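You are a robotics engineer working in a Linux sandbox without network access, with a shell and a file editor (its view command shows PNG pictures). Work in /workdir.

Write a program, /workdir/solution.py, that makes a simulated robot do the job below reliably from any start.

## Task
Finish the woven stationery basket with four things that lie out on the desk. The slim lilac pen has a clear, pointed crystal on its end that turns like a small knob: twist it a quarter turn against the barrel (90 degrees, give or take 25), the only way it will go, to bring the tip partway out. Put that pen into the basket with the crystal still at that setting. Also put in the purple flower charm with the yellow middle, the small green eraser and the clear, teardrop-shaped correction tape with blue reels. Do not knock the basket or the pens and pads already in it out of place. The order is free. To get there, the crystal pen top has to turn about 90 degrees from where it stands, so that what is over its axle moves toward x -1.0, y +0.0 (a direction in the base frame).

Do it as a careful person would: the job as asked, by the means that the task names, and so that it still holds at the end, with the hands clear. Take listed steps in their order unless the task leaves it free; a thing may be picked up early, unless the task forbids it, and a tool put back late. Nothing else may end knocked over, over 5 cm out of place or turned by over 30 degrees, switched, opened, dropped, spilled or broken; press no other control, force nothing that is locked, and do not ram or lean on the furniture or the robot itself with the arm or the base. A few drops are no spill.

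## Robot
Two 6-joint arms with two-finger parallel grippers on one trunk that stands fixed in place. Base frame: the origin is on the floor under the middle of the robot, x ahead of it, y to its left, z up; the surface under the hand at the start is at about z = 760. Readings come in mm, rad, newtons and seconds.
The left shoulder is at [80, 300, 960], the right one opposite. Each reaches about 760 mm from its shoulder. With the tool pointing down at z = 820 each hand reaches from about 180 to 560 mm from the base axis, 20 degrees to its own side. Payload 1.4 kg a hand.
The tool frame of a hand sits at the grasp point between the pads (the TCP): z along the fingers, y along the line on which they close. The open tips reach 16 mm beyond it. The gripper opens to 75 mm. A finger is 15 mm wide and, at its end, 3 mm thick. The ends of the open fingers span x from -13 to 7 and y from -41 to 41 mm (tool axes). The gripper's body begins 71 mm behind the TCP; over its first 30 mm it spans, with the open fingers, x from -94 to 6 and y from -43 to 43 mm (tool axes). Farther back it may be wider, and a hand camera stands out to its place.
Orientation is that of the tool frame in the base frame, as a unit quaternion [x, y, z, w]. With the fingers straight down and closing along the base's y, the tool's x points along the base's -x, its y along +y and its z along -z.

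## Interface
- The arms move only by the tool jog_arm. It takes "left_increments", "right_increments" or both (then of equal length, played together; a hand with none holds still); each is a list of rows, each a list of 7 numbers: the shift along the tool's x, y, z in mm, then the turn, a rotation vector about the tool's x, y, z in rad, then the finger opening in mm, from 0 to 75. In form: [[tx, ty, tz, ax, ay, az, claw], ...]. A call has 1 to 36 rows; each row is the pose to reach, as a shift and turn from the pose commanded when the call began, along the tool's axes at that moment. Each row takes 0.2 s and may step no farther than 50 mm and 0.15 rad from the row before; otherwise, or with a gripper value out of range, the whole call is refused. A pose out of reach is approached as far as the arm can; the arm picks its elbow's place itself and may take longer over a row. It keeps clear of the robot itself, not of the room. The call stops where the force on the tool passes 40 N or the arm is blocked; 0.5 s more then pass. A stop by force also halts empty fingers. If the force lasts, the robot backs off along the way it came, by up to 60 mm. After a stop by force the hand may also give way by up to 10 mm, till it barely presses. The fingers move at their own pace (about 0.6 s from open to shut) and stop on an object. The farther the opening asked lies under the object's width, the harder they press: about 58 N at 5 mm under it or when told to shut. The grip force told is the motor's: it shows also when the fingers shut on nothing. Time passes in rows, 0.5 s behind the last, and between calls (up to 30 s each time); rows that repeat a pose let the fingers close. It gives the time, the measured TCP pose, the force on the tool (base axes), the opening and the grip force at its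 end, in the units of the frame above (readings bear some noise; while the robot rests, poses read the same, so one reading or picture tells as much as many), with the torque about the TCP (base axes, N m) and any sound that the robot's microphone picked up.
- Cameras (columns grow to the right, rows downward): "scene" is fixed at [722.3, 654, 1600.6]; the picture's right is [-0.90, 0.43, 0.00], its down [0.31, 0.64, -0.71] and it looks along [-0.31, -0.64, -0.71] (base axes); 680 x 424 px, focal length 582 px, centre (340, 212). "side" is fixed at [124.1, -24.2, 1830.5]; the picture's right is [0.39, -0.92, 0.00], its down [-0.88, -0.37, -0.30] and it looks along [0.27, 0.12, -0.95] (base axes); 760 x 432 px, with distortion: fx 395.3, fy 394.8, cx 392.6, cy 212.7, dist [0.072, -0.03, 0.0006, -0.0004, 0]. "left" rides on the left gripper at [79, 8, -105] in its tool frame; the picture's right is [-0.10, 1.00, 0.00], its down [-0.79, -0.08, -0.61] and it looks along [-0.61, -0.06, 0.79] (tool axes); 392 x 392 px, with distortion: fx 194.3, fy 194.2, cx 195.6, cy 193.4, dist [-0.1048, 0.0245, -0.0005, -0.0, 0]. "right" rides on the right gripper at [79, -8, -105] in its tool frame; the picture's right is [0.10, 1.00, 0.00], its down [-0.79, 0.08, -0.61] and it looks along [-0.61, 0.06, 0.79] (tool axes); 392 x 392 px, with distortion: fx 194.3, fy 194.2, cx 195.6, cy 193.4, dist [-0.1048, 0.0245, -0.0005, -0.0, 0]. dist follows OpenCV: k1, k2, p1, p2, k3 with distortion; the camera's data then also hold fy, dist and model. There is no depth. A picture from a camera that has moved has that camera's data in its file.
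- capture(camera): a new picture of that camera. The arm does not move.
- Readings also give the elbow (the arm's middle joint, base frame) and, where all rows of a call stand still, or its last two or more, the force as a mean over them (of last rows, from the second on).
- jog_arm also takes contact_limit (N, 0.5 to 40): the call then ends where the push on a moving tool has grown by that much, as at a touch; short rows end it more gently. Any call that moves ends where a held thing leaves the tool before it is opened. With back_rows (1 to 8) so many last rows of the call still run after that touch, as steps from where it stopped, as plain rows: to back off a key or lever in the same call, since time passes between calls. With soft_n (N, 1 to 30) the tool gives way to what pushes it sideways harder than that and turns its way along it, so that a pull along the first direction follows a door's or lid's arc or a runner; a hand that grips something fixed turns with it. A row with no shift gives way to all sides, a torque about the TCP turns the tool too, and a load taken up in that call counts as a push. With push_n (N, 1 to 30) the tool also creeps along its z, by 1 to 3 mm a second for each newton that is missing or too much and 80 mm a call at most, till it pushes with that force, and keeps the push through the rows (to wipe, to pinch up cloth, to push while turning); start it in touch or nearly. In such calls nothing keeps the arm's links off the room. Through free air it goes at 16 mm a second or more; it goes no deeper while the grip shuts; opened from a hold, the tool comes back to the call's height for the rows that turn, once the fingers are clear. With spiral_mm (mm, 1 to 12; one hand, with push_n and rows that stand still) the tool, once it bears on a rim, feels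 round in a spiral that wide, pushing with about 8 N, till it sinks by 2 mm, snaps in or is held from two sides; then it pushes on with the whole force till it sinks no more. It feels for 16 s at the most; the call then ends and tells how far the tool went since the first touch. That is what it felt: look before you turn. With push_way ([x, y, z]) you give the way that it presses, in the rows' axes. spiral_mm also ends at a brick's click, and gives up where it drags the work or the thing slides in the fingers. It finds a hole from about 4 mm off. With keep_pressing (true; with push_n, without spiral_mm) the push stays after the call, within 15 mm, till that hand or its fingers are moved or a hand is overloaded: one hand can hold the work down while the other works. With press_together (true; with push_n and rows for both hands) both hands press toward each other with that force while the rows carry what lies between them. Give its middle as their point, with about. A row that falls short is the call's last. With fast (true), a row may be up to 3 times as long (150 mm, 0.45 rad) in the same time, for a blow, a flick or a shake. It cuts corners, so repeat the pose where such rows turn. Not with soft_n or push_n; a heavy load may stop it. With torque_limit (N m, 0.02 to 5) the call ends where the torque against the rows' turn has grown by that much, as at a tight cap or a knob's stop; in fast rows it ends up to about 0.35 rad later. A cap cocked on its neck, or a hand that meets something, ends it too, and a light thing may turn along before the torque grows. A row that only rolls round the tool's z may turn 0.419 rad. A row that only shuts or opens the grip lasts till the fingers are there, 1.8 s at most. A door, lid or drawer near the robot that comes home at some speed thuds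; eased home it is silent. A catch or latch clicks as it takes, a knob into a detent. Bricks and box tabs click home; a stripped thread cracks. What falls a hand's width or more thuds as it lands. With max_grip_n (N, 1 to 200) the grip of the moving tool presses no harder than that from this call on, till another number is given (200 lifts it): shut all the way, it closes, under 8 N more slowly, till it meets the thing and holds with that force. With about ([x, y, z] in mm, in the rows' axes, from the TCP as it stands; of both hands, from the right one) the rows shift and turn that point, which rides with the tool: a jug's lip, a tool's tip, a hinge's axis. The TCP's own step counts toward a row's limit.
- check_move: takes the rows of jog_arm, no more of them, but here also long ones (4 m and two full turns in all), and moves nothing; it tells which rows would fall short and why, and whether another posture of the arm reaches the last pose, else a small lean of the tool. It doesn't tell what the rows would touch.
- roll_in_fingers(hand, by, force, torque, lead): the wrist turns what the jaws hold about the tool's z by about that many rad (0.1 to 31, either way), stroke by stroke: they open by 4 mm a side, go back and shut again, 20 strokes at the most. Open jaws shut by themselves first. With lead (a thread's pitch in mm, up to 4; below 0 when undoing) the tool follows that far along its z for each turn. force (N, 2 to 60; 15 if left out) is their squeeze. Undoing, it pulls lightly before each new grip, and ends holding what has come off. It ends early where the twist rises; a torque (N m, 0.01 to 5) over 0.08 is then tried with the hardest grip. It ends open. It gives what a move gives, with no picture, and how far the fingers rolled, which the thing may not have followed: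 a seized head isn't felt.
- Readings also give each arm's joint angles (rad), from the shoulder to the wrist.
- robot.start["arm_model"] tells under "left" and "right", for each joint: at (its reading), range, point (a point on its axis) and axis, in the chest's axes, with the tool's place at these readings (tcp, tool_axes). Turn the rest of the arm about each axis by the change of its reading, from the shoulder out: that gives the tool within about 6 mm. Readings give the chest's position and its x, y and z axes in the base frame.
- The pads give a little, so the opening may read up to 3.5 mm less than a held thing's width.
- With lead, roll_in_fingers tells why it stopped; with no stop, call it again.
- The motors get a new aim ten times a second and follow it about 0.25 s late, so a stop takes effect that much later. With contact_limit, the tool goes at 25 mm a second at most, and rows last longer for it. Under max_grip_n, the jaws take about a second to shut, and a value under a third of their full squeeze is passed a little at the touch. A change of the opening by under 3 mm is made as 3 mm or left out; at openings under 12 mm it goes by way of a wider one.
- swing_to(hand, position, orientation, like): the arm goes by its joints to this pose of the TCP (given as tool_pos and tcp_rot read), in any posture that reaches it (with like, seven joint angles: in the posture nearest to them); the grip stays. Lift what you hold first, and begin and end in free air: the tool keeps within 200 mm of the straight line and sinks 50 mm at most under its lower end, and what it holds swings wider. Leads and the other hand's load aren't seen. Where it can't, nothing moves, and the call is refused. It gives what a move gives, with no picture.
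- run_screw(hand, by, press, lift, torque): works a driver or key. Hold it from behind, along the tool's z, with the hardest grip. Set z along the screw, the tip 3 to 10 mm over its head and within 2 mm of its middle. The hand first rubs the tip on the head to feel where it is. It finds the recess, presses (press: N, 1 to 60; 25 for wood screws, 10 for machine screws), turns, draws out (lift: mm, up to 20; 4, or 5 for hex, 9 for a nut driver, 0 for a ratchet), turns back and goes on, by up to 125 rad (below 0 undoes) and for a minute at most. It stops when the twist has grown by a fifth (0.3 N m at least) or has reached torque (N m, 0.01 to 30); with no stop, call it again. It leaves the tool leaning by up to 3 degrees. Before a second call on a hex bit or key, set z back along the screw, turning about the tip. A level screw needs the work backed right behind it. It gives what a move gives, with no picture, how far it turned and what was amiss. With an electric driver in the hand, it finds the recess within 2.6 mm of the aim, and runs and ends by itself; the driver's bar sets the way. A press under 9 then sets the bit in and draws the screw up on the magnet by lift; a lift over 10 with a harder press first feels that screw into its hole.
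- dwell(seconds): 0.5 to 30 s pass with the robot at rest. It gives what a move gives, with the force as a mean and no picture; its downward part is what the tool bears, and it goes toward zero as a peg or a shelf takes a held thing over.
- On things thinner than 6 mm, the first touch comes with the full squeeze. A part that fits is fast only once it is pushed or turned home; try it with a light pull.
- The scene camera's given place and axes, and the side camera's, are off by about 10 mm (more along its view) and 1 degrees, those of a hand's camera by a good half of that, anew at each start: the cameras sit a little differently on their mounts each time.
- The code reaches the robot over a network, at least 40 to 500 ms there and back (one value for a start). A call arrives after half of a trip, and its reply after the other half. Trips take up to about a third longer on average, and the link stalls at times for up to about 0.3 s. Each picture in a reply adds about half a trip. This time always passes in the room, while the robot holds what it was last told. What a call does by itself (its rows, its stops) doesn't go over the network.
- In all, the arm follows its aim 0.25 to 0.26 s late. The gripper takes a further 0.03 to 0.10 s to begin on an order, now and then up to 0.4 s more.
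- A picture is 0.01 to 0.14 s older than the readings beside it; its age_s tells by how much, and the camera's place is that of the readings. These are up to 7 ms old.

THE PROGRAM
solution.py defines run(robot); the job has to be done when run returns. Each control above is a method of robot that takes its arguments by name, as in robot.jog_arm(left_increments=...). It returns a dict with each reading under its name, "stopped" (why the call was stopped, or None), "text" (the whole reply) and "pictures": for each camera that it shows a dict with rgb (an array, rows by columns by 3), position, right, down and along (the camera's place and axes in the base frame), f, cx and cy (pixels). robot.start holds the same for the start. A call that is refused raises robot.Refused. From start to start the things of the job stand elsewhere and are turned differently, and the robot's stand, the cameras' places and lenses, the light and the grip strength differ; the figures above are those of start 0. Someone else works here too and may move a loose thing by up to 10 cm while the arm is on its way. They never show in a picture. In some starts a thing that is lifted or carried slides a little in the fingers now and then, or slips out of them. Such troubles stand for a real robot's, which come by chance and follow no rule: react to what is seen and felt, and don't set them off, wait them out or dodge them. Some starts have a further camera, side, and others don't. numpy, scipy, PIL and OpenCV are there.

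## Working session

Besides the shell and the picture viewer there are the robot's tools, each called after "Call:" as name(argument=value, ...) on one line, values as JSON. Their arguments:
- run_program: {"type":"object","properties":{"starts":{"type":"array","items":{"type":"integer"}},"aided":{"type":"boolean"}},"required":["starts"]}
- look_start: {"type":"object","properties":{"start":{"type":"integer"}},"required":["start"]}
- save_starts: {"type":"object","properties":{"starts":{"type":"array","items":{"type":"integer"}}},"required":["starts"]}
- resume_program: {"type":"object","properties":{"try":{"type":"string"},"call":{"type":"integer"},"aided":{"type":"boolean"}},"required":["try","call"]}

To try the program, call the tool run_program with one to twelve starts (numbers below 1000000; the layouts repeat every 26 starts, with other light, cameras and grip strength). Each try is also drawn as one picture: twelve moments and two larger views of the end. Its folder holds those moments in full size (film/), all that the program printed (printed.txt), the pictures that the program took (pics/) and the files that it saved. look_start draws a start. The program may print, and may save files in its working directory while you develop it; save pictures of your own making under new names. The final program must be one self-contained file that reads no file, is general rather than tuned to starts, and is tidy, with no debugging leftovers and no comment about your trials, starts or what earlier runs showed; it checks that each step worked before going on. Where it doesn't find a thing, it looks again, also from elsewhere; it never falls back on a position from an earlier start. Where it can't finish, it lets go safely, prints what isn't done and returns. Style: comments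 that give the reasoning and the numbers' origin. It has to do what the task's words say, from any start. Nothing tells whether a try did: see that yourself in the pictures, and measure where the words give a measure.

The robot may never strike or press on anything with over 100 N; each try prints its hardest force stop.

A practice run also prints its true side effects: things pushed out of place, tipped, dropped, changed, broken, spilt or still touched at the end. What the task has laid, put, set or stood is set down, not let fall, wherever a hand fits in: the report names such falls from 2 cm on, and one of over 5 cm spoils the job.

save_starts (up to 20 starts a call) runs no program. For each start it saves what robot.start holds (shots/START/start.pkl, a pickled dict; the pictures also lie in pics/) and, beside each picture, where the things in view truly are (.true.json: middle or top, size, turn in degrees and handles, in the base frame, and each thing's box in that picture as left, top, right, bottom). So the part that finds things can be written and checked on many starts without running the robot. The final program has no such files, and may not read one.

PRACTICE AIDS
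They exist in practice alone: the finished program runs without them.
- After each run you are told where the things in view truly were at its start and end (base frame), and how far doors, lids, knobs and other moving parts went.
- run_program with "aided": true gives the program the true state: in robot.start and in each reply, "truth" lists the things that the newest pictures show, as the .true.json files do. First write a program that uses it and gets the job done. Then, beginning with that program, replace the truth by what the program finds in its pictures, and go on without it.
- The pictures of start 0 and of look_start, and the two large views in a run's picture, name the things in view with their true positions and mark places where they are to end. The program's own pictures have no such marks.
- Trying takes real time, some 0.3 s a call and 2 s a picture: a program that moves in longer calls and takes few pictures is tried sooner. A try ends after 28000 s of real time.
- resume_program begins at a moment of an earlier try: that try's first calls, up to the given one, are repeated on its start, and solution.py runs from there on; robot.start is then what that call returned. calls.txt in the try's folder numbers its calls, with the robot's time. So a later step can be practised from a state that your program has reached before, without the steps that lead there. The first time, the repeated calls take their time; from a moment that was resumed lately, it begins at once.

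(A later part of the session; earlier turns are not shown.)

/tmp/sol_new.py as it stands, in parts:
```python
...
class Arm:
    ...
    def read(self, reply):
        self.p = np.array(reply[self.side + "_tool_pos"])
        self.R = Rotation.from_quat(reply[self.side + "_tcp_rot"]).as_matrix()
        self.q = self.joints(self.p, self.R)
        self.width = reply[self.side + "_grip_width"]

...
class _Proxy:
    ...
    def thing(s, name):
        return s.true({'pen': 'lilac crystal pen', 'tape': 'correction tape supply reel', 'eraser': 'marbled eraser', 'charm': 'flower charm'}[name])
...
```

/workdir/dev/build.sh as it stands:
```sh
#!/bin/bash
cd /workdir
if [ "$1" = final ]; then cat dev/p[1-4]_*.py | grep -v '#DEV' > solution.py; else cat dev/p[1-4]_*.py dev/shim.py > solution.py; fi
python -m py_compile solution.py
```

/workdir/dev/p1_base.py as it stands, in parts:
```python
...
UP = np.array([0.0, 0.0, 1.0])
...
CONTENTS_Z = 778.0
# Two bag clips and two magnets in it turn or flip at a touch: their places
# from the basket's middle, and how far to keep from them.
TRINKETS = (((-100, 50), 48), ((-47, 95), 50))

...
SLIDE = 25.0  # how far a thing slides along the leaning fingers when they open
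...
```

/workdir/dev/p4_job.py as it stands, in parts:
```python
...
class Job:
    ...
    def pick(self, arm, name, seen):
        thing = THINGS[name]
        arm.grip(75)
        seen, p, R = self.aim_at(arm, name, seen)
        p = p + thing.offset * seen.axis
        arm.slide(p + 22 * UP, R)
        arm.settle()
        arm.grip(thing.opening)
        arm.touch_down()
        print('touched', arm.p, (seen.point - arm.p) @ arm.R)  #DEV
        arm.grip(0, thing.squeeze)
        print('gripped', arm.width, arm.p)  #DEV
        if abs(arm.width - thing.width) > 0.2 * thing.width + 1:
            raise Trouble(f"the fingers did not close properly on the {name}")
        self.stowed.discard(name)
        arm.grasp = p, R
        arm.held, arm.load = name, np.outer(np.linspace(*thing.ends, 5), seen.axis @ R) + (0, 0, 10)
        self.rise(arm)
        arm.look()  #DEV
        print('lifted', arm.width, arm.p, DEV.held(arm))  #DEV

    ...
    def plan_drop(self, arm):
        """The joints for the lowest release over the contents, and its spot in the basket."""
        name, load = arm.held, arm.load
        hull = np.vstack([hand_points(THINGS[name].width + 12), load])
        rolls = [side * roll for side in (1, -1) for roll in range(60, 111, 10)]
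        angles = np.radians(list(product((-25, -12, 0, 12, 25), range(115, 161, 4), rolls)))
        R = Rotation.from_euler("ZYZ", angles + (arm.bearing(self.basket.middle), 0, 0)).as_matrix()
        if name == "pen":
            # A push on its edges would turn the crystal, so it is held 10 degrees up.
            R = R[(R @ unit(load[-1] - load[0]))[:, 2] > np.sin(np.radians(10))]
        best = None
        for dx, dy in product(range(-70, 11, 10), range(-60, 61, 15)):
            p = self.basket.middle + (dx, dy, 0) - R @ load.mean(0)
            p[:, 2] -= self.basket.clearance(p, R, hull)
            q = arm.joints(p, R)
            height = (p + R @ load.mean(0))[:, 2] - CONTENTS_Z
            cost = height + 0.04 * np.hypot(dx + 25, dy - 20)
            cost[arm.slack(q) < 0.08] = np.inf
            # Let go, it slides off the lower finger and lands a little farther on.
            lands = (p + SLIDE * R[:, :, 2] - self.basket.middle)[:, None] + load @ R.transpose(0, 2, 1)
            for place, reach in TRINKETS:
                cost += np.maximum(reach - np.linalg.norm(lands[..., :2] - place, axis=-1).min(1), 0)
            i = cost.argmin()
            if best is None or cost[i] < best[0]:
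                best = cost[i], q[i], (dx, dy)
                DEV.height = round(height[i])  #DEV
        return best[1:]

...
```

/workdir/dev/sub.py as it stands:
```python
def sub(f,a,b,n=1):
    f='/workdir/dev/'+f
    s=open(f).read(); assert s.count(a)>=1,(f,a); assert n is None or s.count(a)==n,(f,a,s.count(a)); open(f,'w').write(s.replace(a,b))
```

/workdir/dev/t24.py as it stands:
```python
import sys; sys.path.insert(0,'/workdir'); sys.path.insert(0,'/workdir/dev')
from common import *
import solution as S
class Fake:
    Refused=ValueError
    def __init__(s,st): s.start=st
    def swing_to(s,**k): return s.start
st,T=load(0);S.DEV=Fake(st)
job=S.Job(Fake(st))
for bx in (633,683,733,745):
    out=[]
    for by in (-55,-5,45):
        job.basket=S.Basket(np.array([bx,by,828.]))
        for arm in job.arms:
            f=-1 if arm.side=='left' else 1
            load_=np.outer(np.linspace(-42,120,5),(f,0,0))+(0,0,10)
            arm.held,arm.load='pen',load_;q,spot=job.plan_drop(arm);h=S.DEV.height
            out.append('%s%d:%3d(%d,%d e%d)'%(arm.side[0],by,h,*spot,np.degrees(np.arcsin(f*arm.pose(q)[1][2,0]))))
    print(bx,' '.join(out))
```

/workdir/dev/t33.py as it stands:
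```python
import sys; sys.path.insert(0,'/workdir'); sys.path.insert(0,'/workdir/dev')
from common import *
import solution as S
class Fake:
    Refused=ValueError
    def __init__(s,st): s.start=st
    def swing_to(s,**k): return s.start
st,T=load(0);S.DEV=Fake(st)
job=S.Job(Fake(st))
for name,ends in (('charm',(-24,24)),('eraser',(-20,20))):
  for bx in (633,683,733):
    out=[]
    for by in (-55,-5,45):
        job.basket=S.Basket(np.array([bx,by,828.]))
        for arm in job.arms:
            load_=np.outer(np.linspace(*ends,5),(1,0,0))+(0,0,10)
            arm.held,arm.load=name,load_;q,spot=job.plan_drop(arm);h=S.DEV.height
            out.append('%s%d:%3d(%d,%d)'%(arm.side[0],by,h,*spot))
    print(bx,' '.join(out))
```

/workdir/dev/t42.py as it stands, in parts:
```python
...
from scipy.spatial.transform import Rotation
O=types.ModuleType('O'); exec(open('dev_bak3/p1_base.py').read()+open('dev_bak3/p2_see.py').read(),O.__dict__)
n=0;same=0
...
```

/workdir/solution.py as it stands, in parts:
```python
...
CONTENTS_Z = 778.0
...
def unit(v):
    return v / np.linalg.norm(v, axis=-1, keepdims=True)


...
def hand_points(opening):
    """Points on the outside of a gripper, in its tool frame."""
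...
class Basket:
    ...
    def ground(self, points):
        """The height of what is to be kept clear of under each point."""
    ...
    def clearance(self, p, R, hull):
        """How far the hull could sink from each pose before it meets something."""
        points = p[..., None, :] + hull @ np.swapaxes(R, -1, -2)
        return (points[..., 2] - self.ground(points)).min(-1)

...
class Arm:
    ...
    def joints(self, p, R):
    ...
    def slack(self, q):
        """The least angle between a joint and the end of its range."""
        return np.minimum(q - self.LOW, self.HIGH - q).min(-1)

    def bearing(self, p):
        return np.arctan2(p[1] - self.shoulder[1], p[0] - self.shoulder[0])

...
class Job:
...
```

Call:
run_program(starts=[22,48,30,38], aided=true)

```text
start 22: the program ran to its end; ended at 482 s after 286 calls; force stops 0; side effects: none; picture: runs/021_start22/film.png
truly, at the start (base frame, mm): lilac crystal pen middle [380.0, -73.0, 764.0], turned 0.0 degrees; crystal pen top middle [381.0, -161.0, 766.0], turned to 0.0 degrees (shut 0.0, open 180.0); woven basket middle [733.0, -5.0, 809.0], turned -90.0 degrees; flower charm middle [372.0, 41.0, 766.0], turned 18.0 degrees; marbled eraser middle [371.0, 227.0, 765.0], turned 7.0 degrees; correction tape middle [452.0, -236.0, 766.0], turned -48.0 degrees; correction tape supply reel middle [440.0, -247.0, 765.0], turned to -0.0 degrees (shut 0.0, open 360.0); correction tape takeup reel middle [454.0, -235.0, 765.0], turned to -0.0 degrees (shut 0.0, open 360.0); floral pocket mirror middle [591.0, 155.0, 765.0], turned -130.0 degrees; order pad middle [635.0, 340.0, 764.0], turned -86.0 degrees; cream note card middle [590.0, 490.0, 761.0], turned -90.0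 degrees; long marker cap middle [621.0, -68.0, 775.0], turned 83.0 degrees; grey floral bag clip lever middle [620.0, 68.0, 781.0], turned to -0.0 degrees (shut 0.0, open 20.0); grey floral bag clip middle [622.0, 70.0, 775.0], turned -55.0 degrees; empty tape core middle [750.0, -300.0, 767.0], turned -90.0 degrees; lemon print bag clip lever middle [627.0, 32.0, 781.0], turned to -0.0 degrees (shut 0.0, open 20.0)
truly, at the end (base frame, mm): lilac crystal pen middle [709.0, 22.0, 786.0], turned -116.0 degrees; crystal pen top middle [704.0, 109.0, 783.0], turned to 86.0 degrees (shut 0.0, open 180.0); woven basket middle [733.0, -5.0, 809.0], turned -90.0 degrees; flower charm middle [723.0, -43.0, 779.0], turned 88.0 degrees; marbled eraser middle [688.0, -35.0, 781.0], turned 141.0 degrees; correction tape middle [746.0, 26.0, 781.0], turned 139.0 degrees; cream note card middle [590.0, 490.0, 761.0], turned -90.0 degrees; order pad middle [635.0, 340.0, 764.0], turned -86.0 degrees; paper flower middle [640.0, 585.0, 760.0], turned -80.0 degrees; floral pocket mirror middle [591.0, 155.0, 765.0], turned -130.0 degrees; ink pad lid middle [584.0, 680.0, 775.0], turned to -0.0 degrees (shut 0.0, open 178.0); green note card middle [690.0, 490.0, 761.0], turned -90.0 degrees; ink pad middle [584.0, 680.0, 767.0], turned -90.0 degrees; blue card offcut middle [660.0, -620.0, 760.0], turned -28.0 degrees
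truly, parts that move: crystal pen top turns from 0 (shut) to 180 (open) degrees: 0 at the start, 0 to 86 on the way, 86 at the end; correction tape supply reel turns from 0 (shut) to 360 (open) degrees: -0 at the start, -0 to 0.4 on the way, 0.4 at the end; correction tape takeup reel turns from 0 (shut) to 360 (open) degrees: -0 at the start, -0 to -0 on the way, 0 at the end; grey floral bag clip lever turns from 0 (shut) to 20 (open) degrees: -0 at the start, -0 to -0 on the way, -0 at the end; lemon print bag clip lever turns from 0 (shut) to 20 (open) degrees: -0 at the start, -0 to -0 on the way, -0 at the end; ink pad lid turns from 0 (shut) to 178 (open) degrees: -0 at the start, -0 to -0 on the way, -0 at the end; tie-dye memo pad cover turns from 0 (shut) to 190 (open) degrees: -0 at the start, -0 to -0 on the way, -0 at the end; floral pen button slides from 0 (shut) to 5 (open) mm: -0 at the start, -0 to -0 on the way, -0 at the end
 -1. -23.] rel [ 25.  44. -27.]
search eraser left 0.3 [382.6 201.8 760. ]
search eraser left 0.05 [361.3 209.4 760. ]
look eraser 0.0 0.05 off [ 25.5  -0.5 104.1]
look eraser 0.0 0.08 off [ 2.5  8.8 36.5]
look eraser 0.0 0.1 off [-0.5 -0.2 38.7]
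touched [366.8 237.1 773.2] [ 0.8 -2.8 13.2]
gripped 25.0 [360.3 237.1 772.2]
lifted 24.8 [354.9 239.  829.2] #149 true [359. 228. 821.] in tool [-11.6   2.2   8. ] 
drop eraser left (-50, -30) 21 [-24.1  76.8  23.4  34.8   0.3 -90.3]
low [682.8 -25.5 825.5] [ 3.1 -0.6  6.2] #154 true [687. -26. 829.] in tool [-1.2 -5.3  0.6] 
touched [690.1 -32.3 787.1] [ 13.1  -8.7 -18.6] #156 true [694. -35. 793.] in tool [ 0.9 -7.5 -0.2] 
PLACED eraser left planned 21 moved [-2. -3. -9.] rel [-41. -34. -25.]
search pen right 0.1 [396.2 -87.  760. ]
look pen 0.0 0.04 off [-18.7  13.8 106.9]
look pen 0.0 0.03 off [ 1.6  5.1 38.7]
look pen 0.0 0.04 off [ 2.6  0.9 38.4]
touched [376.9 -54.4 777.4] [18.5  1.4 17.3]
gripped 6.2 [382.1 -53.4 777.1]
lifted 6.2 [377.6 -57.9 825.9] #191 true [383. -77. 812.] in tool [19.  -5.1 14.2] 
presented right 1.0 grip 33.025234613160976 #195 true [394. -75. 841.] in tool [-3.   8.7 13.3] 
   residuals [1.4992882700535177, 1.6847120876730042, 1.195895956387924, 0.7480912946451553]
pen at [  9.8  17.4 -27.8] [ 8.3  6.1 -3.1] vs true [14.  -0.6  3.9]
   residuals [4.265858366034701, 1.2226688992794958, 5.245241016372671]
pen at [7.5 0.5 7.4] [ 1.2  0.1 -0.1] vs true [ 9.3  5.3 -3.9]
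before (array([386.8, -19.9, 930.1]), array([-0.1,  0.5,  0.8]), -0.0)
closed 11.4 (array([389. , -20. , 930.1]), array([-0.1,  0.5,  0.8]), -0.0)
twisted 22 11.2 (array([387.8, -21.3, 934.3]), array([-0.1,  0.5,  0.9]), 18.0)
twisted 45 11.0 (array([389. , -21.4, 934.3]), array([-0.1,  0.5,  0.9]), 40.5)
twisted 69 11.0 (array([389. , -21.3, 933.3]), array([-0.1,  0.5,  0.9]), 62.9)
twisted 92 11.0 (array([390.1, -21.3, 933.3]), array([-0. ,  0.5,  0.9]), 86.0)
drop pen right (-10, 60) 53 [ 22.4  81.   26.1  11.9   1.6 109.1]
low [726.1  24.9 836.6] [-1.   0.1 -1.7] #244 true [740.  23. 802.] in tool [-15.7 -20.8  26.8] 
touched [732.3  27.  833. ] [7.6 3.2 9.1] #245 true [746.  25. 801.] in tool [-15.3 -19.9  24.2] 
PLACED pen right planned 53 moved [-38.  -3. -15.] rel [-24.  27. -23.]
MOVED [('white pencil', 3, 0), ('teal highlighter', 16, 5), ('floral click pen', 8, 2), ('giant paper clip', 4, 1), ('teal highlighter cap', 20, 5), ('floral pen button', 9, 0), ('clear pencil cap', 4, 0), ('floral washi tape', 2, -2)]

start 48: the program ran to its end; ended at 602 s after 297 calls; force stops 0; side effects: none; picture: runs/021_start48/film.png
truly, at the start (base frame, mm): lilac crystal pen middle [380.0, -73.0, 764.0], turned 0.0 degrees; crystal pen top middle [381.0, -161.0, 766.0], turned to 0.0 degrees (shut 0.0, open 180.0); woven basket middle [733.0, -5.0, 809.0], turned -90.0 degrees; flower charm middle [372.0, 41.0, 766.0], turned 18.0 degrees; marbled eraser middle [371.0, 227.0, 765.0], turned 7.0 degrees; correction tape middle [452.0, -236.0, 766.0], turned -48.0 degrees; correction tape supply reel middle [440.0, -247.0, 765.0], turned to -0.0 degrees (shut 0.0, open 360.0); correction tape takeup reel middle [454.0, -235.0, 765.0],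 turned to -0.0 degrees (shut 0.0, open 360.0); floral pocket mirror middle [591.0, 155.0, 765.0], turned -130.0 degrees; order pad middle [635.0, 340.0, 764.0], turned -86.0 degrees; cream note card middle [590.0, 490.0, 761.0], turned -90.0 degrees; long marker cap middle [621.0, -68.0, 775.0], turned 83.0 degrees; grey floral bag clip lever middle [620.0, 68.0, 781.0], turned to -0.0 degrees (shut 0.0, open 20.0); grey floral bag clip middle [622.0, 70.0, 775.0], turned -55.0 degrees; empty tape core middle [750.0, -300.0, 767.0], turned -90.0 degrees; lemon print bag clip lever middle [627.0, 32.0, 781.0], turned to -0.0 degrees (shut 0.0, open 20.0)
truly, at the end (base frame, mm): lilac crystal pen middle [732.0, 24.0, 784.0], turned 5.0 degrees; crystal pen top middle [721.0, 111.0, 782.0], turned to 84.8 degrees (shut 0.0, open 180.0); woven basket middle [733.0, -5.0, 809.0], turned -90.0 degrees; flower charm middle [730.0, -46.0, 779.0], turned 29.0 degrees; marbled eraser middle [713.0, 12.0, 780.0], turned -23.0 degrees; correction tape middle [755.0, 31.0, 783.0], turned 156.0 degrees; cream note card middle [590.0, 490.0, 761.0], turned -90.0 degrees; order pad middle [635.0, 340.0, 764.0], turned -86.0 degrees; paper flower middle [640.0, 585.0, 760.0], turned -80.0 degrees; floral pocket mirror middle [591.0, 155.0, 765.0], turned -130.0 degrees; ink pad lid middle [584.0, 680.0, 775.0], turned to -0.0 degrees (shut 0.0, open 178.0); green note card middle [690.0, 490.0, 761.0], turned -90.0 degrees; ink pad middle [584.0, 680.0, 767.0], turned -90.0 degrees; blue card offcut middle [660.0, -620.0, 760.0], turned -28.0 degrees
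truly, parts that move: crystal pen top turns from 0 (shut) to 180 (open) degrees: 0 at the start, 0 to 84.8 on the way, 84.8 at the end; correction tape supply reel turns from 0 (shut) to 360 (open) degrees: -0 at the start, -0 to -0 on the way, 0 at the end; correction tape takeup reel turns from 0 (shut) to 360 (open) degrees: -0 at the start, -0 to -0 on the way, 0 at the end; grey floral bag clip lever turns from 0 (shut) to 20 (open) degrees: -0 at the start, -0 to -0 on the way, -0 at the end; lemon print bag clip lever turns from 0 (shut) to 20 (open) degrees: -0 at the start, -0 to -0 on the way, -0 at the end; ink pad lid turns from 0 (shut) to 178 (open) degrees: -0 at the start, -0 to -0 on the way, -0 at the end; tomato gift tag turns from -40 (shut) to 40 (open) degrees: -0 at the start, -0 to -0 on the way, -0 at the end; tie-dye memo pad cover turns from 0 (shut) to 190 (open) degrees: -0 at the start, -0 to -0 on the way, -0 at the end
66 [383.1 208.8 760. ]
search eraser left 0.06 [360.7 211.1 760. ]
look eraser 0.0 0.04 off [ 24.4  -0.6 104.5]
look eraser 0.0 0.09 off [ 3.6  8.  37.4]
look eraser 0.0 0.1 off [-2.4  1.5 37.2]
touched [367.7 238.3 773.1] [ 0.9 -4.  13.1]
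gripped 25.2 [365.2 238.4 771.8]
lifted 25.2 [360.  240.4 828.7] #153 true [364. 229. 821.] in tool [-12.    1.8   7.6] 
drop eraser left (-30, 30) 29 [-24.1  73.6  26.5  35.5  -8.3  88.4]
low [703.7  31.9 830.1] [ 1.4 -2.1  2.2] #160 true [700.  15. 838.] in tool [-17.3   7.8  -0.3] 
touched [708.5  29.  779.2] [  8.7  -6.1 -35.2] #162 true [705.  13. 789.] in tool [-16.6   9.2  -1.6] 
PLACED eraser left planned 29 moved [ 8. -1. -7.] rel [-20.  17. -27.]
search pen right 0.11 [394.6 -87.3 760. ]
look pen 0.0 0.04 off [-20.7  12.  105.1]
look pen 0.0 0.03 off [ 1.9  5.4 39.1]
look pen 0.0 0.03 off [ 1.1 -1.3 37.6]
touched [378.9 -53.3 777.7] [18.5  3.  17.6]
gripped 6.2 [384.2 -51.4 777.1]
lifted 6.2 [380.5 -55.4 826. ] #195 true [386. -75. 811.] in tool [19.4 -5.  15.4] 
presented right 1.0 grip 33.01600391637042 #200 true [397. -74. 842.] in tool [-1.6  8.9 13.5] 
   residuals [1.5576435404211824, 1.3814657316212215, 2.1630287858160036, 0.9072376389155509]
pen at [ 11.9  19.5 -27.5] [ 8.3  5.7 -2.8] vs true [16.6 -1.2  3.5]
   residuals [4.81172441511954, 2.1305532573761456, 6.062900095269635]
pen at [ 7.2 -0.1  7.8] [ 1.4  0.1 -0.1] vs true [11.   5.2 -4.3]
before (array([391. , -18.9, 930.1]), array([-0.1,  0.5,  0.8]), -0.0)
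closed 11.8 (array([393.2, -18.9, 931.1]), array([-0. ,  0.5,  0.8]), -0.0)
twisted 22 11.0 (array([393.1, -20.3, 935.3]), array([-0. ,  0.5,  0.9]), 15.1)
twisted 45 11.0 (array([393.2, -20.3, 935.3]), array([-0. ,  0.5,  0.9]), 38.1)
twisted 68 11.0 (array([393.1, -20.4, 935.3]), array([-0. ,  0.5,  0.9]), 61.3)
twisted 92 11.0 (array([394.3, -20.3, 934.3]), array([-0. ,  0.5,  0.9]), 84.8)
drop pen right (-10, 60) 54 [ 22.1  81.1  25.7  12.2   1.6 109.1]
low [729.4  22.6 836.9] [ 0.5  0.3 -2.2] #255 true [742.  22. 803.] in tool [-13.7 -21.1  26. ] 
touched [732.8  25.8 828.5] [6.3 4.5 3.8] #256 true [745.  25. 796.] in tool [-13.9 -21.   23.9] 
PLACED pen right planned 54 moved [-14.  -2. -12.] rel [ -1.  29. -25.]
MOVED [('lemon print bag clip lever', 4, 0), ('white pencil', 2, 0), ('lemon print bag clip', 5, 2), ('teal highlighter', 7, 7), ('floral click pen', 6, 4), ('teal highlighter cap', 11, 7), ('floral pen button', 9, 0), ('floral washi tape', 8, -9), ('magenta washi tape', 1, -4)]

start 30: the program ran to its end; ended at 459 s after 257 calls; force stops 0; side effects: none; picture: runs/021_start30/film.png
truly, at the start (base frame, mm): lilac crystal pen middle [380.0, -73.0, 764.0], turned 0.0 degrees; crystal pen top middle [381.0, -161.0, 766.0], turned to 0.0 degrees (shut 0.0, open 180.0); woven basket middle [733.0, -5.0, 809.0], turned -90.0 degrees; flower charm middle [393.0, 236.0, 766.0], turned -97.0 degrees; marbled eraser middle [359.0, 310.0, 765.0], turned 172.0 degrees; correction tape middle [317.0, -379.0, 766.0], turned 12.0 degrees; correction tape takeup reel middle [317.0, -377.0, 765.0], turned to -0.0 degrees (shut 0.0, open 360.0); correction tape supply reel middle [321.0, -396.0, 765.0], turned to -0.0 degrees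 (shut 0.0, open 360.0); floral pocket mirror middle [591.0, 155.0, 765.0], turned -130.0 degrees; order pad middle [635.0, 340.0, 764.0], turned -86.0 degrees; cream note card middle [590.0, 490.0, 761.0], turned -90.0 degrees; grey floral bag clip lever middle [620.0, 68.0, 781.0], turned to -0.0 degrees (shut 0.0, open 20.0); grey floral bag clip middle [622.0, 70.0, 775.0], turned -55.0 degrees; long marker cap middle [621.0, -68.0, 775.0], turned 83.0 degrees; lemon print bag clip lever middle [627.0, 32.0, 781.0], turned to -0.0 degrees (shut 0.0, open 20.0); pink flower magnet middle [688.0, 98.0, 783.0], turned -90.0 degrees
truly, at the end (base frame, mm): lilac crystal pen middle [776.0, 59.0, 781.0], turned -142.0 degrees; crystal pen top middle [715.0, 122.0, 783.0], turned to 92.0 degrees (shut 0.0, open 180.0); woven basket middle [733.0, -5.0, 809.0], turned -90.0 degrees; flower charm middle [721.0, -43.0, 782.0], turned -22.0 degrees; marbled eraser middle [690.0, 3.0, 781.0], turned 142.0 degrees; correction tape middle [747.0, 34.0, 781.0], turned -163.0 degrees; cream note card middle [590.0, 490.0, 761.0], turned -90.0 degrees; order pad middle [635.0, 340.0, 764.0], turned -86.0 degrees; floral pocket mirror middle [591.0, 155.0, 765.0], turned -130.0 degrees; paper flower middle [640.0, 585.0, 760.0], turned -80.0 degrees; green note card middle [690.0, 490.0, 761.0], turned -90.0 degrees; ink pad lid middle [584.0, 680.0, 775.0], turned to -0.0 degrees (shut 0.0, open 178.0); ink pad middle [584.0, 680.0, 767.0], turned -90.0 degrees; blue card offcut middle [660.0, -620.0, 760.0], turned -28.0 degrees
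truly, parts that move: crystal pen top turns from 0 (shut) to 180 (open) degrees: 0 at the start, 0 to 92 on the way, 92 at the end; correction tape takeup reel turns from 0 (shut) to 360 (open) degrees: -0 at the start, -0 to -0 on the way, -0 at the end; correction tape supply reel turns from 0 (shut) to 360 (open) degrees: -0 at the start, -0 to -0 on the way, -0 at the end; grey floral bag clip lever turns from 0 (shut) to 20 (open) degrees: -0 at the start, -0 to -0 on the way, -0 at the end; lemon print bag clip lever turns from 0 (shut) to 20 (open) degrees: -0 at the start, -0 to -0 on the way, -0 at the end; ink pad lid turns from 0 (shut) to 178 (open) degrees: -0 at the start, -0 to -0 on the way, -0 at the end; tie-dye memo pad cover turns from 0 (shut) to 190 (open) degrees: -0 at the start, -0 to -0 on the way, -0 at the end; floral pen button slides from 0 (shut) to 5 (open) mm: -0 at the start, -0 to -0 on the way, -0 at the end
2.] rel [  8.  55. -25.]
search eraser left 0.03 [366.1 320.6 760. ]
look eraser 0.0 0.03 off [ 7.2  2.2 99.8]
look eraser 0.0 0.05 off [ 2.4  4.6 39. ]
look eraser 0.0 0.05 off [-0.3 -0.9 37.1]
touched [362.4 311.5 776.1] [ 1.   2.1 16.1]
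gripped 24.8 [367.7 311.3 775.7]
lifted 24.8 [361.7 310.4 833.4] #124 true [360. 308. 822.] in tool [ 2.5  1.5 11.4] 
drop eraser left (-60, 0) 25 [-22.4  74.7  22.9  41.5  -1.2 -78.6]
low [670.1  -3.1 826.2] [ 0.9 -1.7  2.9] #131 true [676.   2. 804.] in tool [-4.9 13.7 18.5] 
touched [676.1  -6.5 812.9] [ 9.6 -6.2  2.7] #132 true [683.  -2. 792.] in tool [-5.  12.6 17.9] 
PLACED eraser left planned 25 moved [  8.   0. -10.] rel [-41.   2. -27.]
search pen right 0.06 [380.4 -99.4 760. ]
look pen 0.0 0.03 off [  2.    0.8 103.7]
look pen 0.0 0.05 off [ 2.3 -2.1 38.6]
look pen 0.0 0.05 off [ 1.3 -1.8 37.5]
touched [383.1 -86.8 777.4] [17.3  1.6 17.4]
gripped 6.2 [380.4 -87.5 777.5]
lifted 6.2 [375.9 -91.4 828.5] #163 true [375. -77. 814.] in tool [-14.6   1.3  14.3] 
presented right 1.0 grip 44.99182768808403 #167 true [384. -83. 840.] in tool [-6.8 -2.8  9.2] 
   residuals [0.17233214100464567, 0.7856561493573037, 0.9569406332512332, 1.21763224596592]
pen at [-10.5 -22.4  11.3] [-6.1 -3.1  0.3] vs true [-13.   -2.   -7.2]
   residuals [1.1195108939837124, 1.4634810650074817, 0.4442560013975061]
pen at [-3.2  0.4 -0.6] [ 0.3  1.  -0.4] vs true [-11.5  -4.2  -8.1]
before (array([362.2, -45.1, 936.3]), array([-0.2,  0.4,  0.9]), -0.0)
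closed 10.9 (array([363.3, -46.2, 936.4]), array([-0.2,  0.4,  0.9]), -0.0)
twisted 23 10.8 (array([362.2, -46.6, 940.5]), array([-0.2,  0.3,  0.9]), 21.9)
twisted 46 10.8 (array([362.4, -46.6, 941.5]), array([-0.2,  0.3,  0.9]), 45.3)
twisted 70 10.8 (array([363.5, -45.5, 941.5]), array([-0.2,  0.3,  0.9]), 68.7)
twisted 93 10.8 (array([363.5, -45.3, 938.4]), array([-0.2,  0.4,  0.9]), 92.0)
drop pen right (-10, 60) 48 [ 22.   81.1  23.2  18.8   1.6 109. ]
low [726.2  20.  835.8] [0.8 1.9 1. ] #214 true [732.  11. 829.] in tool [-11.6  -0.9   5. ] 
touched [732.8  22.9 801.5] [  9.8   5.7 -19. ] #216 true [738.  14. 797.] in tool [-10.8   0.4   3.2] 
PLACED pen right planned 48 moved [ 38.  45. -16.] rel [ 43.  64. -28.]
MOVED [('lemon print bag clip lever', 2, 0), ('beaded pen', 4, 2), ('yellow flower magnet', 2, 1), ('lemon print bag clip', 3, 1), ('floral click pen', 7, 2), ('teal highlighter', 4, 4), ('teal highlighter cap', 4, 4), ('giant paper clip', 7, 5), ('floral pen button', 6, 0)]

start 38: the program ran to its end; ended at 454 s after 257 calls; force stops 0; side effects: flower charm was let fall 2 cm into its place; picture: runs/021_start38/film.png
truly, at the start (base frame, mm): lilac crystal pen middle [380.0, -73.0, 764.0], turned 0.0 degrees; crystal pen top middle [381.0, -161.0, 766.0], turned to 0.0 degrees (shut 0.0, open 180.0); woven basket middle [733.0, -5.0, 809.0], turned -90.0 degrees; flower charm middle [309.0, 228.0, 766.0], turned -172.0 degrees; marbled eraser middle [484.0, 208.0, 765.0], turned -7.0 degrees; correction tape middle [468.0, -169.0, 766.0], turned -26.0 degrees; correction tape supply reel middle [460.0, -184.0, 765.0], turned to -0.0 degrees (shut 0.0, open 360.0); correction tape takeup reel middle [469.0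, -167.0, 765.0], turned to -0.0 degrees (shut 0.0, open 360.0); order pad middle [635.0, 340.0, 764.0], turned -86.0 degrees; floral pocket mirror middle [591.0, 155.0, 765.0], turned -130.0 degrees; cream note card middle [590.0, 490.0, 761.0], turned -90.0 degrees; grey floral bag clip lever middle [620.0, 68.0, 781.0], turned to -0.0 degrees (shut 0.0, open 20.0); long marker cap middle [621.0, -68.0, 775.0], turned 83.0 degrees; grey floral bag clip middle [622.0, 70.0, 775.0], turned -55.0 degrees; lemon print bag clip lever middle [627.0, 32.0, 781.0], turned to -0.0 degrees (shut 0.0, open 20.0); pink flower magnet middle [688.0, 98.0, 783.0], turned -90.0 degrees
truly, at the end (base frame, mm): lilac crystal pen middle [748.0, 19.0, 784.0], turned -157.0 degrees; crystal pen top middle [714.0, 99.0, 784.0], turned to 88.9 degrees (shut 0.0, open 180.0); woven basket middle [733.0, -5.0, 809.0], turned -90.0 degrees; flower charm middle [715.0, -41.0, 782.0], turned -115.0 degrees; marbled eraser middle [694.0, -3.0, 785.0], turned 139.0 degrees; correction tape middle [764.0, -39.0, 775.0], turned 25.0 degrees; cream note card middle [590.0, 490.0, 761.0], turned -90.0 degrees; order pad middle [635.0, 340.0, 764.0], turned -86.0 degrees; floral pocket mirror middle [591.0, 155.0, 765.0], turned -130.0 degrees; paper flower middle [640.0, 585.0, 760.0], turned -80.0 degrees; green note card middle [690.0, 490.0, 761.0], turned -90.0 degrees; ink pad lid middle [584.0, 680.0, 775.0], turned to -0.0 degrees (shut 0.0, open 178.0); ink pad middle [584.0, 680.0, 767.0], turned -90.0 degrees; blue card offcut middle [660.0, -620.0, 760.0], turned -28.0 degrees
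truly, parts that move: crystal pen top turns from 0 (shut) to 180 (open) degrees: 0 at the start, 0 to 88.9 on the way, 88.9 at the end; correction tape supply reel turns from 0 (shut) to 360 (open) degrees: -0 at the start, -0 to 0.5 on the way, 0.5 at the end; correction tape takeup reel turns from 0 (shut) to 360 (open) degrees: -0 at the start, -0 to -0 on the way, 0 at the end; grey floral bag clip lever turns from 0 (shut) to 20 (open) degrees: -0 at the start, -0 to -0 on the way, -0 at the end; lemon print bag clip lever turns from 0 (shut) to 20 (open) degrees: -0 at the start, -0 to -0 on the way, -0 at the end; ink pad lid turns from 0 (shut) to 178 (open) degrees: -0 at the start, -0 to -0 on the way, -0 at the end; tie-dye memo pad cover turns from 0 (shut) to 190 (open) degrees: -0 at the start, -0 to -0 on the way, -0 at the end; floral pen button slides from 0 (shut) to 5 (open) mm: -0 at the start, -0 to -0 on the way, -0 at the end
] 
touched [754.9 -60.6 797.9] [ 10.3   5.1 -10.9] #93 true [760. -63. 797.] in tool [ 4.4 -0.5  3.6] 
PLACED tape right planned 22 moved [ 10.   8. -23.] rel [ 38. -50. -34.]
search eraser left 0.09 [477.3 225.8 760. ]
look eraser 0.0 0.02 off [-15.    2.6 102.8]
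look eraser 0.0 0.06 off [-3.1  0.9 38.1]
look eraser 0.0 0.07 off [-0.4  0.8 36.1]
touched [485.9 210.2 777. ] [ 1.4 -3.7 16.9]
gripped 24.5 [480.  212.  776.2]
lifted 24.5 [476.  213.2 824. ] #125 true [478. 209. 811.] in tool [-4.2  2.6 12.9] 
drop eraser left (-60, 0) 25 [-22.3  74.7  22.8  41.5  -1.2 -78.6]
low [670.2  -3.4 822.7] [ 0.5 -3.  -0.7] #130 true [676.  -1. 813.] in tool [-3.9  4.1 10.1] 
touched [678.9  -9.9 802.3] [ 11.9 -10.6  -7.9] #132 true [685.  -8. 794.] in tool [-3.8  3.3  9.2] 
PLACED eraser left planned 25 moved [ 9.  1. -8.] rel [-38.  -3. -23.]
search pen right 0.07 [ 366.9 -108.4  760. ]
look pen 0.0 0.04 off [ -9.2 -17.2 102. ]
look pen 0.0 0.05 off [-1.3 -1.6 36.6]
touched [385.6 -81.3 777. ] [18.6  3.1 16.9]
gripped 6.1 [378.9 -82.4 776.6]
lifted 6.1 [373.2 -86.9 826.7] #163 true [371. -78. 813.] in tool [-9.2  1.5 13.6] 
presented right 1.0 grip 42.02735518000571 #168 true [384. -81. 839.] in tool [-6.7 -2.1 11.8] 
   residuals [0.25670442008897276, 1.2407788320924036, 0.13227718623953572, 1.433075860857758]
pen at [ 1.5 -8.1 -5.6] [-0.1 -2.7  1.2] vs true [-0.2  5.1 -0.1]
   residuals [1.0222113492126863, 1.2728032900976833, 1.26983549253146]
pen at [-2.1 -2.6  1.2] [ 0.1 -0.   0. ] vs true [-2.5  2.3 -0.4]
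before (array([369.7, -39.2, 934.2]), array([-0.1,  0.4,  0.9]), 0.1)
closed 10.5 (array([371.9, -40.3, 934.2]), array([-0.1,  0.4,  0.9]), 0.0)
twisted 22 10.5 (array([369.7, -41.8, 938.4]), array([-0.1,  0.4,  0.9]), 19.5)
twisted 46 10.5 (array([369.7, -40.8, 939.4]), array([-0.1,  0.4,  0.9]), 42.5)
twisted 69 10.5 (array([370.9, -40.8, 940.5]), array([-0.1,  0.4,  0.9]), 65.8)
twisted 93 10.5 (array([370.9, -40.6, 937.4]), array([-0.1,  0.4,  0.9]), 88.9)
drop pen right (-10, 60) 48 [ 22.   81.5  22.5  19.1   1.6 109. ]
low [725.2  19.  836.5] [-0.8 -0.1  1.8] #214 true [732.  13. 833.] in tool [-8.1  1.9  5.1] 
touched [731.8  21.6 800.5] [  8.3   3.4 -19.9] #216 true [739.  15. 799.] in tool [-8.2  3.6  4.2] 
PLACED pen right planned 48 moved [  9.   4. -15.] rel [ 15.  24. -25.]
MOVED [('beaded pen', 2, 1), ('teal highlighter', 5, 7), ('floral click pen', 4, 2), ('teal highlighter cap', 10, 7), ('giant paper clip', 5, 2), ('floral pen button', 6, 0)]
```

```bash
cd /workdir; cat > dev/t43.py <<'E'
import sys; sys.path.insert(0,'/workdir'); sys.path.insert(0,'/workdir/dev')
from common import *
import solution as S
from solution import *
class Fake:
    Refused=ValueError
    def __init__(s,st): s.start=st
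    def swing_to(s,**k): return s.start
st,T=load(0);S.DEV=Fake(st)
job=S.Job(Fake(st))
bx,by,side,f=int(sys.argv[1]),int(sys.argv[2]),int(sys.argv[3]),int(sys.argv[4])
B=job.basket=S.Basket(np.array([bx,by,828.]));arm=job.arms[side]
load=np.outer(np.linspace(-42,120,5),(f,0,0))+(0,0,10)
hull=np.vstack([hand_points(18.5),load])
for sg in (1,-1):
    rolls=[sg*r for r in range(60,111,10)]
    ang=np.radians(list(product((-25,-12,0,12,25),range(115,161,4),rolls)))
    R=Rotation.from_euler("ZYZ",ang+(arm.bearing(B.middle),0,0)).as_matrix()
    k=(R@unit(load[-1]-load[0]))[:,2]>np.sin(np.radians(10)); R=R[k];ang=ang[k]
    print('roll sign',sg,'   dy',list(range(-75,61,15)))
    for dx in range(-80,21,20):
        row=[]
        for dy in range(-75,61,15):
            p=B.middle+(dx,dy,0)-R@load.mean(0); p[:,2]-=B.clearance(p,R,hull)
            q=arm.joints(p,R); h=(p+R@load.mean(0))[:,2]-CONTENTS_Z; h[arm.slack(q)<0.08]=999
            i=h.argmin(); pts=p[i]+hull@R[i].T; j=(pts[:,2]-B.ground(pts)).argmin()
            row.append('%3d%s'%(h[i],'f' if j<18 else 'b' if j<54 else 'm' if j<102 else 'c' if j<114 else 'p'))
        print(dx,*row)
E
python dev/t43.py 733 -5 1 1; python dev/t43.py 733 -55 1 1;python dev/t43.py 733 45 0 -1
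```

```text
roll sign 1    dy [-75, -60, -45, -30, -15, 0, 15, 30, 45, 60]
-80  80p  78p  65f  60f  58f  55f  55f  54f  54p  60b
-60  86p  69f  64f  55f  55f  62f  60b  60b  66b  60b
-40  85p  72p  57f  62f  69f  68b  68b  76b  67b  57b
-20  87f  69f  62f  75f  76b  76b  84b  72b  71b  53m
0  88p  69f  75f  76b  92b  92b  90b  80b  71b  50m
20  91p  82f  84b  92b  92b 107b 100b 999p 999p 999p
roll sign -1    dy [-75, -60, -45, -30, -15, 0, 15, 30, 45, 60]
-80  62f  63f  62f  63f  65p  74f  78f  88p  89p  89p
-60  55f  55f  55f  55f  55f  62f  64p  75p  88p  91p
-40  55f  55f  62f  62f  69f  69f  69f  69f  75f  87p
-20  60b  60b  68b  68b  76b  84b  84b  84b  84b  89b
0  65b  72b  72b  81b  91b  92b 100b  92b 100b 108b
20  62b  64b  78b  89b  91b  94b 106b 121p 121p 999b
roll sign 1    dy [-75, -60, -45, -30, -15, 0, 15, 30, 45, 60]
-80  84p  74f  65f  62f  55f  55f  54f  51f  52f  53p
-60  79p  71p  62f  55f  55f  55f  52f  51f  51b  54p
-40  86p  74f  56f  55f  55f  51f  60b  60b  53b  42m
-20  87p  68p  55f  69f  68b  68b  68b  60b  55b  37b
0  86p  66p  62f  68b  76b  84b  77b  62b  48b  25b
20  89p  75f  76b  76b  92b  88b  83b  67b  49p  69p
roll sign -1    dy [-75, -60, -45, -30, -15, 0, 15, 30, 45, 60]
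-80  57p  55f  60f  61f  63f  65f  73p  86p  88p  88p
-60  55f  55f  55f  55f  55f  55f  58f  73p  85p  89p
-40  51f  51f  54f  55f  55f  62f  55f  62f  67p  85p
-20  51b  51f  60b  60b  68b  68b  76b  68b  69f  75f
0  52b  52b  61b  63b  75b  84b  84b  76b  84b  92b
20  47b  48b  56b  76b  82p  86b  93b 107b 113b 115p
roll sign 1    dy [-75, -60, -45, -30, -15, 0, 15, 30, 45, 60]
-80  48p  46p  44p  41b  38f  38f  38f  40f  45f  57f
-60  42p  44p  40c  34c  36p  40f  40f  38f  41f  51f
-40  39p  43p  32c  46c  49c  40c  41f  40f  40b  56f
-20  43p  33c  46c  54c  57c  57c  49c  42f  42f  64p
0  44p  38p  61c  59c  72c  66c  66c  64c  58c  64p
20 999p 999p 999c  75c  75c  83c  98p  91c  83c 108f
roll sign -1    dy [-75, -60, -45, -30, -15, 0, 15, 30, 45, 60]
-80  91p  91p  89p  75p  49f  49f  41f  40f  40f  41f
-60  93p  92p  76p  56f  46p  40b  37b  33b  36b  38f
-40  95p  86p  63p  41c  41c  33c  33c  37c  32c  34p
-20  88p  69p  57c  51c  55c  57c  49c  49c  46c  41c
0  87c  76c  78c  74c  74c  66c  66c  59c  55p  55p
20 999p 999p 999p  91c  83c  79p  71c  75c  86c  97p
```

```bash
cd /workdir; cat > dev/t44.py <<'E'
import sys; sys.path.insert(0,'/workdir'); sys.path.insert(0,'/workdir/dev')
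from common import *
import solution as S
from solution import *
class Fake:
    Refused=ValueError
    def __init__(s,st): s.start=st
    def swing_to(s,**k): return s.start
st,T=load(0);S.DEV=Fake(st)
job=S.Job(Fake(st))
for bx,by,side,f in ((733,-5,1,1),(745,0,1,1),(720,-10,1,1),(733,-55,1,1),(683,-5,1,1),(683,-55,1,1),(633,-55,1,1),(733,45,0,-1),(683,45,0,-1)):
    B=job.basket=S.Basket(np.array([bx,by,828.]));arm=job.arms[side]
    load=np.outer(np.linspace(-42,120,9),(f,0,0))+(0,0,10)
    hull=np.vstack([hand_points(18.5),load])
    rolls=[sg*r for r in range(60,111,10) for sg in (1,-1)]
    ang=np.radians(list(product((-25,-12,0,12,25),range(115,161,4),rolls)))
    R=Rotation.from_euler("ZYZ",ang+(arm.bearing(B.middle),0,0)).as_matrix()
    k=(R@unit(load[-1]-load[0]))[:,2]>np.sin(np.radians(10)); R=R[k];ang=ang[k]
    rows=[]
    for dx,dy in product(range(-70,21,10),range(-60,76,15)):
        p=B.middle+(dx,dy,0)-R@load.mean(0); p[:,2]-=B.clearance(p,R,hull)
        q=arm.joints(p,R); h=(p+R@load.mean(0))[:,2]-CONTENTS_Z; h[arm.slack(q)<0.08]=999
        pts=(p-B.middle)[:,None]+load@R.transpose(0,2,1)
        d=np.linalg.norm(pts[...,:2]-(-47,95),axis=-1).min(1)
        dc=np.linalg.norm(pts[...,:2]-(-100,50),axis=-1).min(1)
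        rows+= [(h[i],d[i],dc[i],dx,dy,*np.degrees(ang[i])) for i in range(len(h))]
    rows=np.array(rows)
    print(bx,by,side)
    for dmin in (0,30,40,50,60):
        r=rows[(rows[:,1]>=dmin)&(rows[:,2]>40)]; print('   ',dmin,r[r[:,0].argmin()].round())
E
python dev/t44.py
```

```text
733 -5 1
    0 [ 45.  32.  93. -10.  75.   0. 119. 110.]
    30 [ 45.  32.  93. -10.  75.   0. 119. 110.]
    40 [  56.  115.   51.  -60.  -60.    0.  147. -110.]
    50 [  56.  115.   51.  -60.  -60.    0.  147. -110.]
    60 [  56.  115.   51.  -60.  -60.    0.  147. -110.]
745 0 1
    0 [  56.  115.   51.  -60.  -60.    0.  147. -110.]
    30 [  56.  115.   51.  -60.  -60.    0.  147. -110.]
    40 [  56.  115.   51.  -60.  -60.    0.  147. -110.]
    50 [  56.  115.   51.  -60.  -60.    0.  147. -110.]
    60 [  56.  115.   51.  -60.  -60.    0.  147. -110.]
720 -10 1
    0 [ 28.  39. 100.   0.  60.   0. 123. 110.]
    30 [ 28.  39. 100.   0.  60.   0. 123. 110.]
    40 [ 36.  48. 109.  10.  60.   0. 119. 110.]
    50 [  52.  101.   53.  -30.  -60.    0.  147. -110.]
    60 [  52.  101.   53.  -30.  -60.    0.  147. -110.]
733 -55 1
    0 [ 28.  23.  88. -10.  60.  12. 123. 110.]
    30 [ 32.  42. 100.   0.  60.   0. 127. 110.]
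    40 [ 32.  42. 100.   0.  60.   0. 127. 110.]
    50 [ 43.  50. 110.  10.  60.   0. 119. 110.]
    60 [  48.   91.  100.   20.  -60.  -12.  127. -110.]
683 -5 1
    0 [ 20.  38.  98.   0.  45.   0. 139. 110.]
    30 [ 20.  38.  98.   0.  45.   0. 139. 110.]
    40 [ 36.  48. 109.  10.  60.   0. 123. 110.]
    50 [  40.   93.  108.   20.  -60.  -25.  127. -110.]
    60 [  40.   93.  108.   20.  -60.  -25.  127. -110.]
683 -55 1
    0 [ 18.   7.  66. -30.  45.  12. 147. 110.]
    30 [ 18.  34.  90. -10.  45.   0. 147. 110.]
    40 [ 20.  43.  98.   0.  30.   0. 147. 110.]
    50 [  25.   85.   75.    0.  -60.  -12.  147. -110.]
    60 [  25.   85.   75.    0.  -60.  -12.  147. -110.]
633 -55 1
    0 [ 18.   7.  65. -30.  45.  12. 147. 110.]
    30 [ 18.  32.  89. -10.  45.   0. 147. 110.]
    40 [  18.   68.   81.    0.  -45.  -25.  147. -110.]
    50 [  18.   68.   81.    0.  -45.  -25.  147. -110.]
    60 [  18.   68.   81.    0.  -45.  -25.  147. -110.]
733 45 0
    0 [ 33.  12.  50. -50.  45.  25. 143. -70.]
    30 [ 33.  73.  87. -40. -45. -12. 135.  70.]
    40 [ 33.  73.  87. -40. -45. -12. 135.  70.]
    50 [ 33.  73.  87. -40. -45. -12. 135.  70.]
    60 [ 33.  73.  87. -40. -45. -12. 135.  70.]
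683 45 0
    0 [ 19.  22.  51. -60.  15.  25. 155. -60.]
    30 [ 19.  59.  59. -50.  15.   0. 155. -60.]
    40 [ 19.  59.  59. -50.  15.   0. 155. -60.]
    50 [ 19.  59.  59. -50.  15.   0. 155. -60.]
    60 [ 19.  67.  84. -50. -30. -25. 147.  70.]
```

```bash
cd /workdir; sed -i 's/range(60,111,10)/range(62,111,4)/; s/np.radians(10))/np.radians(5))/; s/(0,30,40,50,60)/(0,35,45,55)/' dev/t44.py; python dev/t44.py; cat dev/t26.py
```

```text
733 -5 1
    0 [ 37.  25.  89. -10.  60.   0. 119. 102.]
    35 [ 41.  43. 100.   0.  60. -12. 119. 102.]
    45 [  43.  117.   55.  -50.  -60.   12.  151. -102.]
    55 [  43.  117.   55.  -50.  -60.   12.  151. -102.]
745 0 1
    0 [ 47.  43. 100.   0.  60. -12. 115. 102.]
    35 [ 47.  43. 100.   0.  60. -12. 115. 102.]
    45 [  49.  105.   43.  -60.  -60.    0.  147. -102.]
    55 [  49.  105.   43.  -60.  -60.    0.  147. -102.]
720 -10 1
    0 [ 28.  39. 100.   0.  60.   0. 123. 110.]
    35 [ 28.  39. 100.   0.  60.   0. 123. 110.]
    45 [ 36.  48. 109.  10.  60.   0. 119. 110.]
    55 [ 38.  85.  72.   0. -60.   0. 139. -98.]
733 -55 1
    0 [ 28.  23.  88. -10.  60.  12. 123. 110.]
    35 [ 30.  40. 100.   0.  60.   0. 123. 106.]
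    45 [ 35.  45. 100.   0.  45. -12. 131.  98.]
    55 [ 37.  83.  75.   0. -60.   0. 139. -98.]
683 -5 1
    0 [ 16.  28.  93.   0.  45.   0. 135.  98.]
    35 [ 20.  38.  98.   0.  45.   0. 139. 110.]
    45 [ 29.  71.  86.  10. -45. -12. 135. -98.]
    55 [ 29.  71.  86.  10. -45. -12. 135. -98.]
683 -55 1
    0 [ 16.  25.  84. -10.  30.   0. 147. 102.]
    35 [ 16.  72.  90.  10. -45. -12. 139. -98.]
    45 [ 16.  72.  90.  10. -45. -12. 139. -98.]
    55 [ 16.  72.  90.  10. -45. -12. 139. -98.]
633 -55 1
    0 [  13.   68.   59.  -10.  -45.  -12.  159. -106.]
    35 [  13.   68.   59.  -10.  -45.  -12.  159. -106.]
    45 [  13.   68.   59.  -10.  -45.  -12.  159. -106.]
    55 [  13.   68.   59.  -10.  -45.  -12.  159. -106.]
733 45 0
    0 [ 19.  84. 108. -20. -30. -12. 131.  82.]
    35 [ 19.  84. 108. -20. -30. -12. 131.  82.]
    45 [ 19.  84. 108. -20. -30. -12. 131.  82.]
    55 [ 19.  84. 108. -20. -30. -12. 131.  82.]
683 45 0
    0 [ 14.  49.  69. -50.   0.   0. 155. -78.]
    35 [ 14.  49.  69. -50.   0.   0. 155. -78.]
    45 [ 14.  49.  69. -50.   0.   0. 155. -78.]
    55 [ 15.  64.  79. -50. -15. -25. 151.  78.]
import pickle,glob,numpy as np,os,sys
np.set_printoptions(precision=1,suppress=True,linewidth=200)
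for d in sys.argv[1:]:
    L=pickle.load(open('runs/'+d+'/log.pkl','rb'))
    idx=[i for i,l in enumerate(L) if 'twist' in l[3]]
    print(d)
    for i in range(idx[-1]+1,len(L)):
        n,kw,r,tag=L[i]
        if 'place' not in tag: break
        s=kw.get('hand') or kw.get('camera') or ('left' if 'left_increments' in kw else 'right')
        T={t['name']:t for t in r.get('truth',[])}
        c=T.get('crystal pen top');b=T.get('lilac crystal pen')
        print(i,n,tag.split('place')[1][:22].ljust(22),np.array(r[s+'_tool_pos']),np.array(r[s+'_force']),r[s+'_grip_width'],c and (c['now'],c['centre']),b and (b['centre'],b['yaw']))
```

```bash
cd /workdir; python - <<'E'
import sys; sys.path.insert(0,'dev')
from sub import sub
sub('p1_base.py','''# Two bag clips and two magnets in it turn or flip at a touch: their places
# from the basket's middle, and how far to keep from them.
TRINKETS = (((-100, 50), 48), ((-47, 95), 50))''','''# The bag clips, the magnets and the biscuit clip in it turn or flip at a touch:
# their places from the basket's middle, and how far to keep from them.
TRINKETS = (((-100, 50), 48), ((-47, 95), 55), ((22, -135), 30))''')
sub('p4_job.py','''for roll in range(60, 111, 10)]''','''for roll in range(62, 111, 4)]''')
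sub('p4_job.py','''so it is held 10 degrees up.''','''so it is held 5 degrees up.''')
sub('p4_job.py','''np.sin(np.radians(10))]''','''np.sin(np.radians(5))]''')
sub('p4_job.py','''np.linspace(*thing.ends, 5)''','''np.linspace(*thing.ends, 9)''')
sub('p4_job.py','''            # Let go, it slides off the lower finger and lands a little farther on.
            lands = (p + SLIDE * R[:, :, 2] - self.basket.middle)[:, None] + load @ R.transpose(0, 2, 1)
''','''            lands = (p - self.basket.middle)[:, None] + np.vstack([load, load + SLIDE * UP]) @ R.transpose(0, 2, 1)
''')
for f in ('t24.py','t33.py'):
    s=open('dev/'+f).read().replace("120,5)","120,9)").replace("*ends,5)","*ends,9)")
    open('dev/'+f,'w').write(s)
E
dev/build.sh; time python dev/t24.py; time python dev/t33.py
```

```text
633 l-55: 14(-50,15 e5) r-55: 18(10,-30 e10) l-5: 14(-40,15 e5) r-5: 21(-10,-45 e7) l45: 14(-30,15 e5) r45: 16(0,30 e6)
683 l-55: 19(-20,-45 e6) r-55: 22(10,-30 e5) l-5: 16(-40,15 e6) r-5: 22(0,30 e5) l45: 15(-30,15 e5) r45: 36(-30,-60 e5)
733 l-55: 46(-70,0 e6) r-55: 35(0,45 e6) l-5: 35(-40,15 e5) r-5: 50(-60,-60 e5) l45: 19(-20,-30 e6) r45: 49(-50,-60 e6)
745 l-55: 54(-70,0 e6) r-55: 40(-60,-60 e5) l-5: 43(-30,0 e6) r-5: 49(-60,-60 e5) l45: 30(-20,-30 e6) r45: 60(-60,-60 e7)
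633 l-55: 19(-50,0) r-55: 16(-30,15) l-5: 16(-20,15) r-5: 16(-30,15) l45: 16(-30,15) r45: 16(-70,-15)
683 l-55: 25(-40,-15) r-55: 16(-60,-30) l-5: 21(-40,-30) r-5: 19(-60,-15) l45: 17(-70,-15) r45: 23(-50,0)
733 l-55: 41(-50,-15) r-55: 23(-50,0) l-5: 28(-40,-30) r-5: 28(-30,15) l45: 25(-40,-15) r45: 41(-40,15)
633 l-55: 15(-40,15) r-55: 13(-30,15) l-5: 13(-20,15) r-5: 13(-30,15) l45: 13(-30,15) r45: 14(-40,15)
683 l-55: 19(-30,0) r-55: 14(-40,15) l-5: 16(-10,30) r-5: 15(-40,15) l45: 13(-60,0) r45: 17(-60,-15)
733 l-55: 40(-50,15) r-55: 19(-30,15) l-5: 23(-50,-15) r-5: 20(10,-60) l45: 18(-50,0) r45: 37(-50,-30)
real	0m26.381s
user	0m22.059s
sys	0m4.434s

real	1m56.315s
user	1m36.929s
sys	0m18.338s
```

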